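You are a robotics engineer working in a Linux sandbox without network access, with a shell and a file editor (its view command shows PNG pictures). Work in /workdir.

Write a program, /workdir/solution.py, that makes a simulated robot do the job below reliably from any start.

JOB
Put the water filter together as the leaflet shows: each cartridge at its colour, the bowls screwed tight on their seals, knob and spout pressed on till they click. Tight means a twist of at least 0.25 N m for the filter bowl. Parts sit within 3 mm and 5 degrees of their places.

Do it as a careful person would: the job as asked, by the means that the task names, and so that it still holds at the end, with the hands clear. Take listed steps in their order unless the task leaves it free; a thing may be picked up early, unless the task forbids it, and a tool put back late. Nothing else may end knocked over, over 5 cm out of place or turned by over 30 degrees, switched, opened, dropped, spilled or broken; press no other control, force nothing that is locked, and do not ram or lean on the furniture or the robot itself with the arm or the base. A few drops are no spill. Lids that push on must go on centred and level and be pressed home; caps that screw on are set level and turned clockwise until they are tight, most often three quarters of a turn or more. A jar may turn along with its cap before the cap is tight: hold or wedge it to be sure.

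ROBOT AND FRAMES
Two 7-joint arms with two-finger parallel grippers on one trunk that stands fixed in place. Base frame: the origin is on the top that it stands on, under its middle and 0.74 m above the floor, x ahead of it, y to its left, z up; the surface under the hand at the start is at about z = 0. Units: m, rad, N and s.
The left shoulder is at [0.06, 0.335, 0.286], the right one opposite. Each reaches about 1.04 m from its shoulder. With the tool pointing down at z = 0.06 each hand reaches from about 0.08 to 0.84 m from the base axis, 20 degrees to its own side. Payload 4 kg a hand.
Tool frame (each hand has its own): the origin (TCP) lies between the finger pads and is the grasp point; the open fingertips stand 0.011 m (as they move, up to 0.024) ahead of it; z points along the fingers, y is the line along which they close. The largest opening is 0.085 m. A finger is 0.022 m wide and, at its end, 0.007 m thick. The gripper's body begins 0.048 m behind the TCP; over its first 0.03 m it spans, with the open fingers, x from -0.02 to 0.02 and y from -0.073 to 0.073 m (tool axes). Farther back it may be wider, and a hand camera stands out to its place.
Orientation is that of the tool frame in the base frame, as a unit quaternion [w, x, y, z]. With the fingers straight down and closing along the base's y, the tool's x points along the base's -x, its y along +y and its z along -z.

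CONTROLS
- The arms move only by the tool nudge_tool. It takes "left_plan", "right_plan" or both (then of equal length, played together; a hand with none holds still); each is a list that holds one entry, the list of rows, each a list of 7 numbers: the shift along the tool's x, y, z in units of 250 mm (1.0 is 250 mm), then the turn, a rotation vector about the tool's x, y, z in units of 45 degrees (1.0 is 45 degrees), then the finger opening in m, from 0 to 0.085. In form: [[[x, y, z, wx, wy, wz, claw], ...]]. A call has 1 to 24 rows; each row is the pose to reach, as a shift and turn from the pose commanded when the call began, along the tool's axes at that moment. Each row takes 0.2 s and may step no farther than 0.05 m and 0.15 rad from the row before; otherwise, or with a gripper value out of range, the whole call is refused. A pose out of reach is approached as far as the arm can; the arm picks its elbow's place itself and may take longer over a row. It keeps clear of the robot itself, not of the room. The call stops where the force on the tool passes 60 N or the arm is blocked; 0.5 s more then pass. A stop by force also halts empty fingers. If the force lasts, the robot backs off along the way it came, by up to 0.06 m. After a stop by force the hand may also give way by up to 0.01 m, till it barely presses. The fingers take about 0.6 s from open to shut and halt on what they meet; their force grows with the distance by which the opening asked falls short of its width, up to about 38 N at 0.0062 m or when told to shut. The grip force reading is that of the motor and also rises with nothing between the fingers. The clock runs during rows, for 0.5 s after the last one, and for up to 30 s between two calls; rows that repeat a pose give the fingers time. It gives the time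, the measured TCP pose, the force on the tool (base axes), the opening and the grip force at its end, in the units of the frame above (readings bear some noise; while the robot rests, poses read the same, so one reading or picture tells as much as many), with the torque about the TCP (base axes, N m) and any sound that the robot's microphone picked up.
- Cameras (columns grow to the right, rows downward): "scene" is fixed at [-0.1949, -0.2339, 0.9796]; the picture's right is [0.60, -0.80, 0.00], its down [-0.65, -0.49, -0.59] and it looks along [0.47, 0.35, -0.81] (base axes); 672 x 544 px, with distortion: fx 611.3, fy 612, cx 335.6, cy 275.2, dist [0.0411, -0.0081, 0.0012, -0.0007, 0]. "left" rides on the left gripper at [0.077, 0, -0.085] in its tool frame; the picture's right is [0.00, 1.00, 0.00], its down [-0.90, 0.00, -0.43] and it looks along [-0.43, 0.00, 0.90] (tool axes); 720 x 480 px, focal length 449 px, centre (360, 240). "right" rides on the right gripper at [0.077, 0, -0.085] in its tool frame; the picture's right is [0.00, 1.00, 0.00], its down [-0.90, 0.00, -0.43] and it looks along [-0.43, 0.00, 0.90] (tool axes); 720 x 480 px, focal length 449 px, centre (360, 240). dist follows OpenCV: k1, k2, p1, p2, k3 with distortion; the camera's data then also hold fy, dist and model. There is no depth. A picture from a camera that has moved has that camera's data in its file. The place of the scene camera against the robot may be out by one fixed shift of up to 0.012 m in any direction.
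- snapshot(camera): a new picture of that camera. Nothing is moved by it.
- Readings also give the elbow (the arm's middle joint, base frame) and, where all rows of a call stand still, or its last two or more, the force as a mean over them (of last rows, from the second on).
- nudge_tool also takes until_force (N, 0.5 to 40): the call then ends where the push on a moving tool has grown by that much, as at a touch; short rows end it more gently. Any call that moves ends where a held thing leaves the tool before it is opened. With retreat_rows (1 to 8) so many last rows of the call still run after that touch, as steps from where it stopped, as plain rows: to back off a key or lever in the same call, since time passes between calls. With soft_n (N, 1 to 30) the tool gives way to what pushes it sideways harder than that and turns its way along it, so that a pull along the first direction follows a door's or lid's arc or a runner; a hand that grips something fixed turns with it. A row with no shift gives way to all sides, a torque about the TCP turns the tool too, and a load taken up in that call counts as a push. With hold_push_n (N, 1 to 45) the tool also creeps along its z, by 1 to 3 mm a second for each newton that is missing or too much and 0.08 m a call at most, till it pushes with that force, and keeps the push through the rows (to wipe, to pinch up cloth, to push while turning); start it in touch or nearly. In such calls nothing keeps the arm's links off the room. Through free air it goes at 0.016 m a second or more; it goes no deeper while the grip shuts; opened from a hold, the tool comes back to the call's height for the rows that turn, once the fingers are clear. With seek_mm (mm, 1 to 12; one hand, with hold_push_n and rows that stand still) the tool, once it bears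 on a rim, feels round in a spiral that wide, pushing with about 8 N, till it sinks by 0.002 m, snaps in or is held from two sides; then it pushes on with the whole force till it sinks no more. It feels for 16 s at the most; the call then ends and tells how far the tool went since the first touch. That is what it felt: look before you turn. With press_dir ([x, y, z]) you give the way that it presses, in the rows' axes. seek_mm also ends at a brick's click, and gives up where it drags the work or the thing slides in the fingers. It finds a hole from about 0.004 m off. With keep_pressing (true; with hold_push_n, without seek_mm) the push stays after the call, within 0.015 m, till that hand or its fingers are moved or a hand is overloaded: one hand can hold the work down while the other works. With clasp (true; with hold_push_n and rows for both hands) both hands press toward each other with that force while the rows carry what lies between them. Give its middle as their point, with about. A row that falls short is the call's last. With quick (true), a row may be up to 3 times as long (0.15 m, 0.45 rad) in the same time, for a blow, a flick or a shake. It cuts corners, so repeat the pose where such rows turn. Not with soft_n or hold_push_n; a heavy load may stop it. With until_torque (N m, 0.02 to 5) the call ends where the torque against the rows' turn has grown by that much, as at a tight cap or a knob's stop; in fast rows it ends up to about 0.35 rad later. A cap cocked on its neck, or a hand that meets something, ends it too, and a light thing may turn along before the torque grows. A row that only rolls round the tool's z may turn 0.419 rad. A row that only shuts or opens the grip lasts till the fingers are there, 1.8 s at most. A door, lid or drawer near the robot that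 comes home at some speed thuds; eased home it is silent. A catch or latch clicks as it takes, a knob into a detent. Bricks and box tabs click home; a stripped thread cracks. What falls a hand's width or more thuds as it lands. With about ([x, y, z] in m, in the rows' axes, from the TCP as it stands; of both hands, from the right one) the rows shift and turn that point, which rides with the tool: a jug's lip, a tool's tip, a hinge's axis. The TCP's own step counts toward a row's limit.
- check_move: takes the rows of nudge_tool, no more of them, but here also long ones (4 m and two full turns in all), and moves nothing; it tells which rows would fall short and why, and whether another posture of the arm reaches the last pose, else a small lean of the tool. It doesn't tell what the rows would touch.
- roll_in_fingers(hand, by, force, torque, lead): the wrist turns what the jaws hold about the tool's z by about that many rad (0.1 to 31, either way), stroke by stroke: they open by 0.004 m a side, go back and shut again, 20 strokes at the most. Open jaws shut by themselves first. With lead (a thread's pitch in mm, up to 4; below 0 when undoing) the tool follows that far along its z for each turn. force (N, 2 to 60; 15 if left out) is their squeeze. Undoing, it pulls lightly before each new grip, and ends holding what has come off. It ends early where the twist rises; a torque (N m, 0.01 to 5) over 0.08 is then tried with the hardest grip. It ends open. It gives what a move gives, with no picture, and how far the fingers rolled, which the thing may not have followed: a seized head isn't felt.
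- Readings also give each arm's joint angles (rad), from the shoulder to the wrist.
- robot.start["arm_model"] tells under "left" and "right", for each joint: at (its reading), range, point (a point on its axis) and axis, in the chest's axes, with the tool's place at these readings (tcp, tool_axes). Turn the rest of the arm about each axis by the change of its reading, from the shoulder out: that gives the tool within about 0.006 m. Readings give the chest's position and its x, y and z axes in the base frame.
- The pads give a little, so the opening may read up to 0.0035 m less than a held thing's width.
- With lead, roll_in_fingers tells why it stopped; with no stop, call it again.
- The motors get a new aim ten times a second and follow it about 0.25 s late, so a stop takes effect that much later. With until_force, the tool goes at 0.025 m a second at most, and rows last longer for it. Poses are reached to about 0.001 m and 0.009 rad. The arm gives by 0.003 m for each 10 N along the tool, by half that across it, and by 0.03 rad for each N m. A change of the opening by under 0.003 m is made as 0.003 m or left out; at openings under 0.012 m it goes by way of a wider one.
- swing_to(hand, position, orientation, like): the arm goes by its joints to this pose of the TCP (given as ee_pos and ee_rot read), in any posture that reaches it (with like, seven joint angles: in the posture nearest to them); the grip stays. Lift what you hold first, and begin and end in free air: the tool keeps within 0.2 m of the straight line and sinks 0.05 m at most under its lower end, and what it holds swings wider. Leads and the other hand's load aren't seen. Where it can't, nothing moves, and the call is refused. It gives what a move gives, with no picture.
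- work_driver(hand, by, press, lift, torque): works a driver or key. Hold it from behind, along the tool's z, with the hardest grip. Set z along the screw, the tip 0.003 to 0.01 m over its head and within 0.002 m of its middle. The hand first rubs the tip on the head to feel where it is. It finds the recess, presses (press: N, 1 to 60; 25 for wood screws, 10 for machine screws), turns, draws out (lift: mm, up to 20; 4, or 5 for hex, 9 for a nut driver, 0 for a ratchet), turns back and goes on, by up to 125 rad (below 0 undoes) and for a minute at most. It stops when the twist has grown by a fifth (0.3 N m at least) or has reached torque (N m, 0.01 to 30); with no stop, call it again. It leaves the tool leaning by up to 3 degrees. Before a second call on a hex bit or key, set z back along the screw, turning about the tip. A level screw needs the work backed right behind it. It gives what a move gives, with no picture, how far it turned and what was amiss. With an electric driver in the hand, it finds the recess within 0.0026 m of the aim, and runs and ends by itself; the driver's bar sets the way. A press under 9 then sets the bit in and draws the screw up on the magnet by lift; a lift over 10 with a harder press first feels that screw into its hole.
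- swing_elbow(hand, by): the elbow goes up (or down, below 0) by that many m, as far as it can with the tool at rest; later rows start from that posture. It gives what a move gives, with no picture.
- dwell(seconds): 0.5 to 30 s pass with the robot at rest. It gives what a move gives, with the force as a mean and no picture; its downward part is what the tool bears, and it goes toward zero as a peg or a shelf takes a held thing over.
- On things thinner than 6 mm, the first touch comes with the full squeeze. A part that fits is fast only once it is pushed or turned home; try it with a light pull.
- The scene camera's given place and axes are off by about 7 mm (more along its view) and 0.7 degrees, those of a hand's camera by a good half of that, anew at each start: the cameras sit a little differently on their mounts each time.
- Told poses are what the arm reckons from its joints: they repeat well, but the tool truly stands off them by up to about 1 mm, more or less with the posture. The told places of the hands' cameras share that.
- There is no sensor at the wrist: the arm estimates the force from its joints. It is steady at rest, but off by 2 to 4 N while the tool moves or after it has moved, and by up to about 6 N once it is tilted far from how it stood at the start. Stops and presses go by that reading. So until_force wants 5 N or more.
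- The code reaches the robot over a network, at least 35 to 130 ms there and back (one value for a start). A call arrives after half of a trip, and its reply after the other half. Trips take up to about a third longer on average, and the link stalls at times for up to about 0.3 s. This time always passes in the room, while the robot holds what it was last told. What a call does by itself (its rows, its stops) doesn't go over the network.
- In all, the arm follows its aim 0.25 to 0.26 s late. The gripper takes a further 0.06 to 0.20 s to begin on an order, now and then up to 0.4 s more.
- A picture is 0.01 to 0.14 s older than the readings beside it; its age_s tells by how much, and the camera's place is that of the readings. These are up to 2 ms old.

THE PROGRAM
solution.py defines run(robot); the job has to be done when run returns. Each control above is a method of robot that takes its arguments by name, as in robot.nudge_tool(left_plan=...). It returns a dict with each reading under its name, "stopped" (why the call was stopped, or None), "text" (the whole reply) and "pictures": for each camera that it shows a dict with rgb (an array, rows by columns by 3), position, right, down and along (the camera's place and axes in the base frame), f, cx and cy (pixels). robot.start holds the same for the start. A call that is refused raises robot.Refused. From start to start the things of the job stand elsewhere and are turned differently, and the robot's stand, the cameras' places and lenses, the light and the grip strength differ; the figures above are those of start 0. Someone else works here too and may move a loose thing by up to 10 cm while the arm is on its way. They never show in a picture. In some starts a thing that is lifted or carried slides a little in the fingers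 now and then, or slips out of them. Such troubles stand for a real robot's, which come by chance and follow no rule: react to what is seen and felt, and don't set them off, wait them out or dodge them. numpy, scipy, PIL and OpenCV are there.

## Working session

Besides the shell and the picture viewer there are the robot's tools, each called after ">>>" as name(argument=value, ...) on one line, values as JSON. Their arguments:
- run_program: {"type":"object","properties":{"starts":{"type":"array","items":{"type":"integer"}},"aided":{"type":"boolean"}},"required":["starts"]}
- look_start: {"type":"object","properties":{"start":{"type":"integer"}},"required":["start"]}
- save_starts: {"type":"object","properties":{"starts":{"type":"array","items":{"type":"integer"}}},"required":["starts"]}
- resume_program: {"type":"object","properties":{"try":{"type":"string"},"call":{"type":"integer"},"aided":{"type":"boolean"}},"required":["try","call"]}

Start 0 reads:
clock: 0.0
left_ee_pos: [0.4484, 0.4383, 0.3436]
left_ee_rot: [0.0, 0.0, 1.0, 0.0]
left_contact_force: [0.0, 0.0, 0.0]
left_torque: [0.0, 0.0, 0.0]
left_grip_width: 0.0851
left_finger_force: 0.0
left_joint angles: [0.093, 0.227, 0.475, 1.503, -0.103, 1.438, -2.756]
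left_elbow: [0.1572, 0.327, 0.6952]
right_ee_pos: [0.3752, -0.0296, 0.3364]
right_ee_rot: [0.001, 0.0, 1.0, 0.001]
right_contact_force: [0.0, 0.0, 0.0]
right_torque: [0.0, 0.0, 0.0]
right_grip_width: 0.0851
right_finger_force: 0.1
right_joint angles: [0.721, 0.298, -0.052, 1.407, 0.016, 1.435, 2.368]
right_elbow: [0.1569, -0.252, 0.6881]
chest position: [-0.0002, 0.0, 0.2859]
chest axes: [[1.0, 0.0004, 0.0], [-0.0004, 1.0, 0.0], [0.0, 0.0, 1.0]]
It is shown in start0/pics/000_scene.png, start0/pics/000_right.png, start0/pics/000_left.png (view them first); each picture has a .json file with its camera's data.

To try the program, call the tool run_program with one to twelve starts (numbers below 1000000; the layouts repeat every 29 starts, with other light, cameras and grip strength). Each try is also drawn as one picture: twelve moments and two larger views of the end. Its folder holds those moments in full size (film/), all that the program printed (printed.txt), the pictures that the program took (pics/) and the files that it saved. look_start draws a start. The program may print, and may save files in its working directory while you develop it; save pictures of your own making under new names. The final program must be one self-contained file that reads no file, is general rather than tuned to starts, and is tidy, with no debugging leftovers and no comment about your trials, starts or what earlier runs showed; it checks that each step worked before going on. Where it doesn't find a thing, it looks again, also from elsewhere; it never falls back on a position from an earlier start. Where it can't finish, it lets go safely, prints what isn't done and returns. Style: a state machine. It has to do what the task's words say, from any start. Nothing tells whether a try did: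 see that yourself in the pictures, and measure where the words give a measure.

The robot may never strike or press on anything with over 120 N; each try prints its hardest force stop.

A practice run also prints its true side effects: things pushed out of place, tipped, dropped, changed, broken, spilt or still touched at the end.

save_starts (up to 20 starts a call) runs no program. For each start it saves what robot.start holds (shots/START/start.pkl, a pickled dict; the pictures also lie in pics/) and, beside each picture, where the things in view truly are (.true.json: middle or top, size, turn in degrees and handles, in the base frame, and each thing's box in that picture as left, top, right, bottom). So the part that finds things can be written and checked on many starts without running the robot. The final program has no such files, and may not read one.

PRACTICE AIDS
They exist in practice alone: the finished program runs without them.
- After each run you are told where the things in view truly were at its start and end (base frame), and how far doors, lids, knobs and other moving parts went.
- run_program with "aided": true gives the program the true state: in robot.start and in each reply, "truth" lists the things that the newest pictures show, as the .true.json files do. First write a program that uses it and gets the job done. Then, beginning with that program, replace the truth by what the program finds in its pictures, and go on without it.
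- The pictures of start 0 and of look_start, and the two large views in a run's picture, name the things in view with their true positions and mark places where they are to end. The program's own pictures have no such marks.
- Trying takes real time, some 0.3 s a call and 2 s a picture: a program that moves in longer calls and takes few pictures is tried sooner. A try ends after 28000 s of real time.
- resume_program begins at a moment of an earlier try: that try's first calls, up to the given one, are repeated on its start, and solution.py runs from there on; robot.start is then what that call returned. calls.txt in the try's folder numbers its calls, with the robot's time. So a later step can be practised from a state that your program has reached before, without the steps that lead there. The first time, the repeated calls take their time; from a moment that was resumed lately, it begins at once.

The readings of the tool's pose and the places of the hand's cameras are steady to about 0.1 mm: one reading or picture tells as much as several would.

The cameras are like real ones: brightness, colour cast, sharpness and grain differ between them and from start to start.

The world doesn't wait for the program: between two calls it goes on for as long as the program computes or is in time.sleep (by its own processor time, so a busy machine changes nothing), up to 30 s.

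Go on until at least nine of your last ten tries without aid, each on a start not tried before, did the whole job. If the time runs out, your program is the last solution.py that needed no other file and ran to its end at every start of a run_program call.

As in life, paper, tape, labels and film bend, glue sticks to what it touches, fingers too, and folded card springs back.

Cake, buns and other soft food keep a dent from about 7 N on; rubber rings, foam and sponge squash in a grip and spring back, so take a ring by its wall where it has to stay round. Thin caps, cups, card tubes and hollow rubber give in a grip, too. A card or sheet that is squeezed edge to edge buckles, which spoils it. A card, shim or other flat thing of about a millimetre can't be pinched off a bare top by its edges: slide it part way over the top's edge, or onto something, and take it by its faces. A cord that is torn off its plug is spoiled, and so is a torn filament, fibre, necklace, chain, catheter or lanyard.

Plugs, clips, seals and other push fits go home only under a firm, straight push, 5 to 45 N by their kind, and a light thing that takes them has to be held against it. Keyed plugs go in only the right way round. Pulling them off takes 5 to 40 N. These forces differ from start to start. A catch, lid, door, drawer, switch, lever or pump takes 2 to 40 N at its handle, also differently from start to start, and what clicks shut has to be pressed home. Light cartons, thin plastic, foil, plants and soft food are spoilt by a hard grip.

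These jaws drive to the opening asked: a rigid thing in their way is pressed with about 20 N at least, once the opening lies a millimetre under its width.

```bash
cd /workdir; ls -laR . | head -50; nproc; free -g; python3 -c "import cv2, scipy, numpy; print(cv2.__version__, scipy.__version__, numpy.__version__)"; pip list 2>/dev/null | head -60
```

```text
.:
total 16
drwxr-xr-x  4 agent agent 4096 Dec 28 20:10 .
drwxr-xr-x 22 root  root  4096 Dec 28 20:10 ..
drwxr-xr-x  2 agent agent 4096 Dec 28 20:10 pics
drwxr-xr-x  3 agent agent 4096 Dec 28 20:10 start0

./pics:
total 8
drwxr-xr-x 2 agent agent 4096 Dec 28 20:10 .
drwxr-xr-x 4 agent agent 4096 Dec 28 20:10 ..

./start0:
total 12
drwxr-xr-x 3 agent agent 4096 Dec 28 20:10 .
drwxr-xr-x 4 agent agent 4096 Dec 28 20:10 ..
drwxr-xr-x 2 agent agent 4096 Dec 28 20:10 pics

./start0/pics:
total 1436
drwxr-xr-x 2 agent agent   4096 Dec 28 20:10 .
drwxr-xr-x 3 agent agent   4096 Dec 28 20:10 ..
-rw-r--r-- 1 agent agent    195 Jan  1  1970 000_left.json
-rw-r--r-- 1 agent agent 467127 Jan  1  1970 000_left.png
-rw-r--r-- 1 agent agent    197 Jan  1  1970 000_right.json
-rw-r--r-- 1 agent agent 461173 Jan  1  1970 000_right.png
-rw-r--r-- 1 agent agent    278 Jan  1  1970 000_scene.json
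-rw-r--r-- 1 agent agent 515670 Jan  1  1970 000_scene.png
2
               total        used        free      shared  buff/cache   available
Mem:               3           0           3           0           0           3
Swap:              0           0           0
4.12.0 1.16.1 2.3.5
```

View /workdir/start0/pics/000_scene.png

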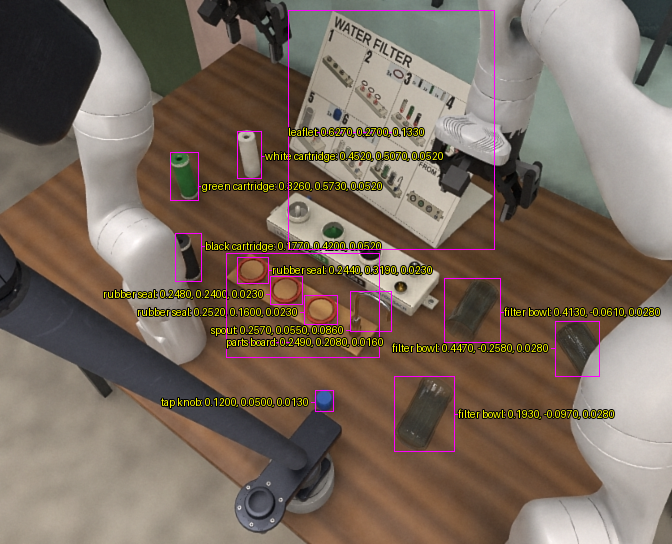

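View /workdir/start0/pics/000_right.png

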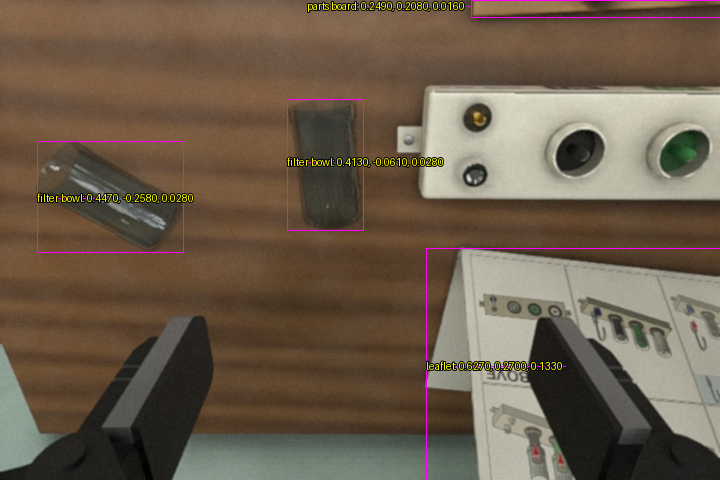

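View /workdir/start0/pics/000_left.png

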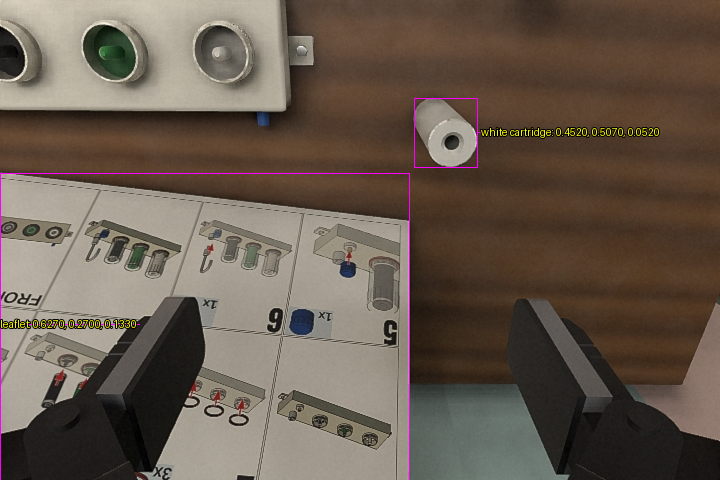

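>>> save_starts(starts=[0,1,2,3,4,5,6,7,8,9,10,11,12,13,14,15,16,17,18,19])

```text
shots/0: start.pkl, pics/000_scene.true.json, pics/000_right.true.json, pics/000_left.true.json
shots/1: start.pkl, pics/000_scene.true.json, pics/000_right.true.json, pics/000_left.true.json
shots/2: start.pkl, pics/000_scene.true.json, pics/000_right.true.json, pics/000_left.true.json
shots/3: start.pkl, pics/000_scene.true.json, pics/000_right.true.json, pics/000_left.true.json
shots/4: start.pkl, pics/000_scene.true.json, pics/000_right.true.json, pics/000_left.true.json
shots/5: start.pkl, pics/000_scene.true.json, pics/000_right.true.json, pics/000_left.true.json
shots/6: start.pkl, pics/000_scene.true.json, pics/000_right.true.json, pics/000_left.true.json
shots/7: start.pkl, pics/000_scene.true.json, pics/000_right.true.json, pics/000_left.true.json
shots/8: start.pkl, pics/000_scene.true.json, pics/000_right.true.json, pics/000_left.true.json
shots/9: start.pkl, pics/000_scene.true.json, pics/000_right.true.json, pics/000_left.true.json
shots/10: start.pkl, pics/000_scene.true.json, pics/000_right.true.json, pics/000_left.true.json
shots/11: start.pkl, pics/000_scene.true.json, pics/000_right.true.json, pics/000_left.true.json
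shots/12: start.pkl, pics/000_scene.true.json, pics/000_right.true.json, pics/000_left.true.json
shots/13: start.pkl, pics/000_scene.true.json, pics/000_right.true.json, pics/000_left.true.json
shots/14: start.pkl, pics/000_scene.true.json, pics/000_right.true.json, pics/000_left.true.json
shots/15: start.pkl, pics/000_scene.true.json, pics/000_right.true.json, pics/000_left.true.json
shots/16: start.pkl, pics/000_scene.true.json, pics/000_right.true.json, pics/000_left.true.json
shots/17: start.pkl, pics/000_scene.true.json, pics/000_right.true.json, pics/000_left.true.json
shots/18: start.pkl, pics/000_scene.true.json, pics/000_right.true.json, pics/000_left.true.json
shots/19: start.pkl, pics/000_scene.true.json, pics/000_right.true.json, pics/000_left.true.json
```

```bash
cd /workdir; cat start0/pics/*.json; ls -R shots | head -40; python3 --version; df -h /workdir
```

```text
{"position": [0.3722, 0.438, 0.4275], "right": [-0.0001, 1.0, -0.0016], "down": [0.9029, 0.0008, 0.4299], "along": [0.4299, -0.0014, -0.9029], "f": 448.7, "cx": 360.0, "cy": 240.0, "age_s": 0.03}{"position": [0.2976, -0.0292, 0.4211], "right": [-0.0008, 1.0, -0.0002], "down": [0.9023, 0.0008, 0.4311], "along": [0.4311, 0.0002, -0.9023], "f": 448.7, "cx": 360.0, "cy": 240.0, "age_s": 0.047}{"position": [-0.1949, -0.2339, 0.9796], "right": [0.6038, -0.7971, 0.0], "down": [-0.6459, -0.4893, -0.586], "along": [0.4671, 0.3538, -0.8103], "f": 611.3, "cx": 335.6, "cy": 275.2, "fy": 612.0, "dist": [0.0411, -0.0081, 0.0012, -0.0007, 0], "model": "radial", "age_s": 0.046}shots:
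0
1
10
11
12
13
14
15
16
17
18
19
2
3
4
5
6
7
8
9

shots/0:
pics
start.pkl

shots/0/pics:
000_left.json
000_left.png
000_left.true.json
000_right.json
000_right.png
000_right.true.json
000_scene.json
000_scene.png
000_scene.true.json

shots/1:
pics
start.pkl
Python 3.13.15
Filesystem      Size  Used Avail Use% Mounted on
/dev/vda        252G  1.4G   80G   2% /
```

```bash
cd /workdir; cat shots/0/pics/*.true.json; python3 -c "
import pickle
d=pickle.load(open('shots/0/start.pkl','rb'))
for k,v in d.items():
    if k=='pictures':
        for c,p in v.items(): print(c,{a:(b if a!='rgb' else b.shape) for a,b in p.items()})
    else: print(k,repr(v))
"
```

```text
{"time_s": 0.0, "things": [{"name": "rubber seal", "centre": [0.244, 0.319, 0.023], "size": [0.059, 0.058, 0.005], "yaw": -87.0, "tilt": 0, "foot_top_z": [0.02, 0.025]}, {"name": "white cartridge", "centre": [0.452, 0.507, 0.052], "size": [0.036, 0.034, 0.104], "yaw": -85.0, "tilt": 0, "foot_top_z": [0.0, 0.104], "box": [414, 98, 477, 167]}, {"name": "rubber seal", "centre": [0.248, 0.24, 0.023], "size": [0.059, 0.058, 0.005], "yaw": -87.0, "tilt": 0, "foot_top_z": [0.02, 0.025]}, {"name": "green cartridge", "centre": [0.326, 0.573, 0.052], "size": [0.036, 0.034, 0.104], "yaw": 80.0, "tilt": 0, "foot_top_z": [0.0, 0.104]}, {"name": "rubber seal", "centre": [0.252, 0.16, 0.023], "size": [0.059, 0.058, 0.005], "yaw": -87.0, "tilt": 0, "foot_top_z": [0.02, 0.025]}, {"name": "black cartridge", "centre": [0.177, 0.42, 0.052], "size": [0.036, 0.034, 0.104], "yaw": -42.0, "tilt": 0, "foot_top_z": [0.0, 0.104]}, {"name": "filter bowl", "centre": [0.193, -0.097, 0.028], "size": [0.058, 0.057, 0.107], "yaw": -83.0, "tilt": 90, "foot_top_z": [0.0, 0.057]}, {"name": "filter bowl", "centre": [0.413, -0.061, 0.028], "size": [0.058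, 0.057, 0.107], "yaw": 94.0, "tilt": 90, "foot_top_z": [0.0, 0.057]}, {"name": "filter bowl", "centre": [0.447, -0.258, 0.028], "size": [0.058, 0.057, 0.107], "yaw": 146.0, "tilt": 90, "foot_top_z": [0.0, 0.057]}, {"name": "spout", "centre": [0.257, 0.055, 0.086], "size": [0.017, 0.074, 0.151], "yaw": 3.0, "tilt": 2, "foot_top_z": [0.009, 0.163]}, {"name": "tap knob", "centre": [0.12, 0.05, 0.013], "size": [0.028, 0.028, 0.025], "yaw": 103.0, "tilt": 0, "foot_top_z": [0.0, 0.025]}, {"name": "leaflet", "centre": [0.627, 0.27, 0.133], "size": [0.42, 0.193, 0.265], "yaw": -97.0, "tilt": 0, "foot_top_z": [0.0, 0.265], "box": [0, 173, 409, 480]}, {"name": "parts board", "centre": [0.249, 0.208, 0.016], "size": [0.3, 0.072, 0.032], "yaw": -87.0, "tilt": 0, "foot_top_z": [0.0, 0.032]}]}{"time_s": 0.0, "things": [{"name": "rubber seal", "centre": [0.244, 0.319, 0.023], "size": [0.059, 0.058, 0.005], "yaw": -87.0, "tilt": 0, "foot_top_z": [0.02, 0.025]}, {"name": "white cartridge", "centre": [0.452, 0.507, 0.052], "size": [0.036, 0.034, 0.104], "yaw": -85.0, "tilt": 0, "foot_top_z": [0.0, 0.104]}, {"name": "rubber seal", "centre": [0.248, 0.24, 0.023], "size": [0.059, 0.058, 0.005], "yaw": -87.0, "tilt": 0, "foot_top_z": [0.02, 0.025]}, {"name": "green cartridge", "centre": [0.326, 0.573, 0.052], "size": [0.036, 0.034, 0.104], "yaw": 80.0, "tilt": 0, "foot_top_z": [0.0, 0.104]}, {"name": "rubber seal", "centre": [0.252, 0.16, 0.023], "size": [0.059, 0.058, 0.005], "yaw": -87.0, "tilt": 0, "foot_top_z": [0.02, 0.025]}, {"name": "black cartridge", "centre": [0.177, 0.42, 0.052], "size": [0.036, 0.034, 0.104], "yaw": -42.0, "tilt": 0, "foot_top_z": [0.0, 0.104]}, {"name": "filter bowl", "centre": [0.193, -0.097, 0.028], "size": [0.058, 0.057, 0.107], "yaw": -83.0, "tilt": 90, "foot_top_z":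 [0.0, 0.057]}, {"name": "filter bowl", "centre": [0.413, -0.061, 0.028], "size": [0.058, 0.057, 0.107], "yaw": 94.0, "tilt": 90, "foot_top_z": [0.0, 0.057], "box": [287, 99, 363, 230]}, {"name": "filter bowl", "centre": [0.447, -0.258, 0.028], "size": [0.058, 0.057, 0.107], "yaw": 146.0, "tilt": 90, "foot_top_z": [0.0, 0.057], "box": [37, 141, 183, 252]}, {"name": "spout", "centre": [0.257, 0.055, 0.086], "size": [0.017, 0.074, 0.151], "yaw": 3.0, "tilt": 2, "foot_top_z": [0.009, 0.163]}, {"name": "tap knob", "centre": [0.12, 0.05, 0.013], "size": [0.028, 0.028, 0.025], "yaw": 103.0, "tilt": 0, "foot_top_z": [0.0, 0.025]}, {"name": "leaflet", "centre": [0.627, 0.27, 0.133], "size": [0.42, 0.193, 0.265], "yaw": -97.0, "tilt": 0, "foot_top_z": [0.0, 0.265], "box": [426, 248, 720, 480]}, {"name": "parts board", "centre": [0.249, 0.208, 0.016], "size": [0.3, 0.072, 0.032], "yaw": -87.0, "tilt": 0, "foot_top_z": [0.0, 0.032], "box": [471, 0, 720, 17]}]}{"time_s": 0.0, "things": [{"name": "rubber seal", "centre": [0.244, 0.319, 0.023], "size": [0.059, 0.058, 0.005], "yaw": -87.0, "tilt": 0, "foot_top_z": [0.02, 0.025], "box": [237, 257, 268, 283]}, {"name": "white cartridge", "centre": [0.452, 0.507, 0.052], "size": [0.036, 0.034, 0.104], "yaw": -85.0, "tilt": 0, "foot_top_z": [0.0, 0.104], "box": [237, 131, 261, 178]}, {"name": "rubber seal", "centre": [0.248, 0.24, 0.023], "size": [0.059, 0.058, 0.005], "yaw": -87.0, "tilt": 0, "foot_top_z": [0.02, 0.025], "box": [270, 276, 302, 304]}, {"name": "green cartridge", "centre": [0.326, 0.573, 0.052], "size": [0.036, 0.034, 0.104], "yaw": 80.0, "tilt": 0, "foot_top_z": [0.0, 0.104], "box": [170, 152, 198, 200]}, {"name": "rubber seal", "centre": [0.252, 0.16, 0.023], "size": [0.059, 0.058, 0.005], "yaw": -87.0, "tilt": 0, "foot_top_z":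 [0.02, 0.025], "box": [304, 295, 337, 324]}, {"name": "black cartridge", "centre": [0.177, 0.42, 0.052], "size": [0.036, 0.034, 0.104], "yaw": -42.0, "tilt": 0, "foot_top_z": [0.0, 0.104], "box": [175, 233, 201, 281]}, {"name": "filter bowl", "centre": [0.193, -0.097, 0.028], "size": [0.058, 0.057, 0.107], "yaw": -83.0, "tilt": 90, "foot_top_z": [0.0, 0.057], "box": [394, 376, 454, 451]}, {"name": "filter bowl", "centre": [0.413, -0.061, 0.028], "size": [0.058, 0.057, 0.107], "yaw": 94.0, "tilt": 90, "foot_top_z": [0.0, 0.057], "box": [444, 278, 500, 342]}, {"name": "filter bowl", "centre": [0.447, -0.258, 0.028], "size": [0.058, 0.057, 0.107], "yaw": 146.0, "tilt": 90, "foot_top_z": [0.0, 0.057], "box": [555, 321, 599, 376]}, {"name": "spout", "centre": [0.257, 0.055, 0.086], "size": [0.017, 0.074, 0.151], "yaw": 3.0, "tilt": 2, "foot_top_z": [0.009, 0.163], "box": [350, 291, 391, 331]}, {"name": "tap knob", "centre": [0.12, 0.05, 0.013], "size": [0.028, 0.028, 0.025], "yaw": 103.0, "tilt": 0, "foot_top_z": [0.0, 0.025], "box": [315, 390, 333, 411]}, {"name": "leaflet", "centre": [0.627, 0.27, 0.133], "size": [0.42, 0.193, 0.265], "yaw": -97.0, "tilt": 0, "foot_top_z": [0.0, 0.265], "box": [288, 10, 494, 249]}, {"name": "parts board", "centre": [0.249, 0.208, 0.016], "size": [0.3, 0.072, 0.032], "yaw": -87.0, "tilt": 0, "foot_top_z": [0.0, 0.032], "box": [226, 253, 379, 357]}]}stopped None
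text 'clock: 0.0\nleft_ee_pos: [0.4484, 0.4383, 0.3436]\nleft_ee_rot: [0.0, 0.0, 1.0, 0.0]\nleft_contact_force: [0.0, 0.0, 0.0]\nleft_torque: [0.0, 0.0, 0.0]\nleft_grip_width: 0.0851\nleft_finger_force: 0.0\nleft_joint angles: [0.093, 0.227, 0.475, 1.503, -0.103, 1.438, -2.756]\nleft_elbow: [0.1572, 0.327, 0.6952]\nright_ee_pos: [0.3752, -0.0296, 0.3364]\nright_ee_rot: [0.001, 0.0, 1.0, 0.001]\nright_contact_force: [0.0, 0.0, 0.0]\nright_torque: [0.0, 0.0, 0.0]\nright_grip_width: 0.0851\nright_finger_force: 0.1\nright_joint angles: [0.721, 0.298, -0.052, 1.407, 0.016, 1.435, 2.368]\nright_elbow: [0.1569, -0.252, 0.6881]\nchest position: [-0.0002, 0.0, 0.2859]\nchest axes: [[1.0, 0.0004, 0.0], [-0.0004, 1.0, 0.0], [0.0, 0.0, 1.0]]'
clock 0.0
left_ee_pos [0.4484, 0.4383, 0.3436]
left_ee_rot [0.0, 0.0, 1.0, 0.0]
left_contact_force [0.0, 0.0, 0.0]
left_torque [0.0, 0.0, 0.0]
left_grip_width 0.0851
left_finger_force 0.0
left_joint angles [0.093, 0.227, 0.475, 1.503, -0.103, 1.438, -2.756]
left_elbow [0.1572, 0.327, 0.6952]
right_ee_pos [0.3752, -0.0296, 0.3364]
right_ee_rot [0.001, 0.0, 1.0, 0.001]
right_contact_force [0.0, 0.0, 0.0]
right_torque [0.0, 0.0, 0.0]
right_grip_width 0.0851
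right_finger_force 0.1
right_joint angles [0.721, 0.298, -0.052, 1.407, 0.016, 1.435, 2.368]
right_elbow [0.1569, -0.252, 0.6881]
chest position [-0.0002, 0.0, 0.2859]
chest axes [[1.0, 0.0004, 0.0], [-0.0004, 1.0, 0.0], [0.0, 0.0, 1.0]]
scene {'position': array([-0.1949, -0.2339,  0.9796]), 'right': array([ 0.6038, -0.7971,  0.    ]), 'down': array([-0.6459, -0.4893, -0.586 ]), 'along': array([ 0.4671,  0.3538, -0.8103]), 'f': 611.3, 'cx': 335.6, 'cy': 275.2, 'fy': 612.0, 'dist': array([ 0.0411, -0.0081,  0.0012, -0.0007,  0.    ]), 'model': 'radial', 'age_s': 0.046, 'rgb': (544, 672, 3)}
right {'position': array([ 0.2976, -0.0292,  0.4211]), 'right': array([-8.e-04,  1.e+00, -2.e-04]), 'down': array([9.023e-01, 8.000e-04, 4.311e-01]), 'along': array([ 4.311e-01,  2.000e-04, -9.023e-01]), 'f': 448.7, 'cx': 360.0, 'cy': 240.0, 'age_s': 0.047, 'rgb': (480, 720, 3)}
left {'position': array([0.3722, 0.438 , 0.4275]), 'right': array([-1.0e-04,  1.0e+00, -1.6e-03]), 'down': array([9.029e-01, 8.000e-04, 4.299e-01]), 'along': array([ 0.4299, -0.0014, -0.9029]), 'f': 448.7, 'cx': 360.0, 'cy': 240.0, 'age_s': 0.03, 'rgb': (480, 720, 3)}
arm_model {'left': {'at': [0.09233, 0.22619, 0.47456, 1.5022, -0.10367, 1.43815, -2.75587], 'range': [[-3.05433, 3.05433], [-2.19911, 2.19911], [-3.05433, 3.05433], [0.03491, 2.53073], [-3.05433, 3.05433], [-2.04204, 2.04204], [-3.05433, 3.05433]], 'point': [[0.06, 0.33, -0.1283], [0.0605, 0.3354, 0.0], [0.1081, 0.3374, 0.2051], [0.1573, 0.3271, 0.4094], [0.3511, 0.3989, 0.3812], [0.4484, 0.4382, 0.3672], [0.4485, 0.438, 0.1998]], 'axis': [[0.0, 0.0, -1.0], [0.0922, 0.9957, 0.0], [0.2233, -0.0207, 0.9745], [-0.3613, 0.9268, 0.1024], [0.9185, 0.3727, -0.1321], [-0.376, 0.9266, -0.0002], [0.0002, -0.0002, -1.0]], 'slides': [False, False, False, False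, False, False, False], 'tcp': [0.4486, 0.438, 0.0577], 'tool_axes': [[-1.0, 0.0002, -0.0002], [0.0002, 1.0, -0.0002], [0.0002, -0.0002, -1.0]]}, 'right': {'at': [0.721, 0.29897, -0.05253, 1.40726, 0.01571, 1.43396, 2.36859], 'range': [[-3.05433, 3.05433], [-2.19911, 2.19911], [-3.05433, 3.05433], [0.03491, 2.53073], [-3.05433, 3.05433], [-2.04204, 2.04204], [-3.05433, 3.05433]], 'point': [[0.06, -0.33, -0.1283], [0.0635, -0.334, 0.0], [0.1143, -0.2979, 0.2011], [0.1564, -0.2525, 0.4022], [0.2998, -0.1036, 0.3743], [0.3747, -0.0302, 0.36], [0.3748, -0.0298, 0.1926]], 'axis': [[0.0, 0.0, 1.0], [-0.6601, 0.7512, 0.0], [-0.2212, -0.1944, -0.9556], [-0.6969, 0.717, 0.0155], [-0.7091, -0.6922, 0.1345], [-0.6985, 0.7156, -0.0001], [-0.0014, -0.0012, 1.0]], 'slides': [False, False, False, False, False, False, False], 'tcp': [0.375, -0.0297, 0.0505], 'tool_axes': [[-1.0, -0.0003, -0.0014], [-0.0003, 1.0, 0.0012], [0.0014, 0.0012, -1.0]]}}
```

>>> save_starts(starts=[20,21,22,23,24,25,26,27,28])

```text
shots/20: start.pkl, pics/000_scene.true.json, pics/000_right.true.json, pics/000_left.true.json
shots/21: start.pkl, pics/000_scene.true.json, pics/000_right.true.json, pics/000_left.true.json
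shots/22: start.pkl, pics/000_scene.true.json, pics/000_right.true.json, pics/000_left.true.json
shots/23: start.pkl, pics/000_scene.true.json, pics/000_right.true.json, pics/000_left.true.json
shots/24: start.pkl, pics/000_scene.true.json, pics/000_right.true.json, pics/000_left.true.json
shots/25: start.pkl, pics/000_scene.true.json, pics/000_right.true.json, pics/000_left.true.json
shots/26: start.pkl, pics/000_scene.true.json, pics/000_right.true.json, pics/000_left.true.json
shots/27: start.pkl, pics/000_scene.true.json, pics/000_right.true.json, pics/000_left.true.json
shots/28: start.pkl, pics/000_scene.true.json, pics/000_right.true.json, pics/000_left.true.json
```

```bash
cd /workdir; mkdir -p dev view; cat > dev/montage.py <<'E'
import sys, numpy as np, cv2
def montage(files, cols, scale=1.0, out='view/m.png', labels=None):
    ims=[cv2.imread(f) if isinstance(f,str) else f for f in files]
    ims=[cv2.resize(i,None,fx=scale,fy=scale,interpolation=cv2.INTER_AREA if scale<1 else cv2.INTER_CUBIC) for i in ims]
    h=max(i.shape[0] for i in ims); w=max(i.shape[1] for i in ims)
    rows=(len(ims)+cols-1)//cols
    M=np.zeros((rows*h,cols*w,3),np.uint8)
    for k,i in enumerate(ims):
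        r,c=divmod(k,cols); M[r*h:r*h+i.shape[0],c*w:c*w+i.shape[1]]=i
        if labels: cv2.putText(M,str(labels[k]),(c*w+4,r*h+16),0,0.55,(0,255,255),2)
    cv2.imwrite(out,M)
E
python3 -c "
import sys; sys.path.insert(0,'dev')
from montage import *
montage([f'shots/{i}/pics/000_scene.png' for i in range(0,9)],3,1.0,'view/m0.png',list(range(0,9)))
montage([f'shots/{i}/pics/000_scene.png' for i in range(9,29)],5,0.6,'view/m1.png',list(range(9,29)))
im=cv2.imread('shots/0/pics/000_scene.png')
cv2.imwrite('view/c.png',cv2.resize(im[0:380,210:510],None,fx=4,fy=4,interpolation=cv2.INTER_CUBIC))
"
```

```text
(no output)
```

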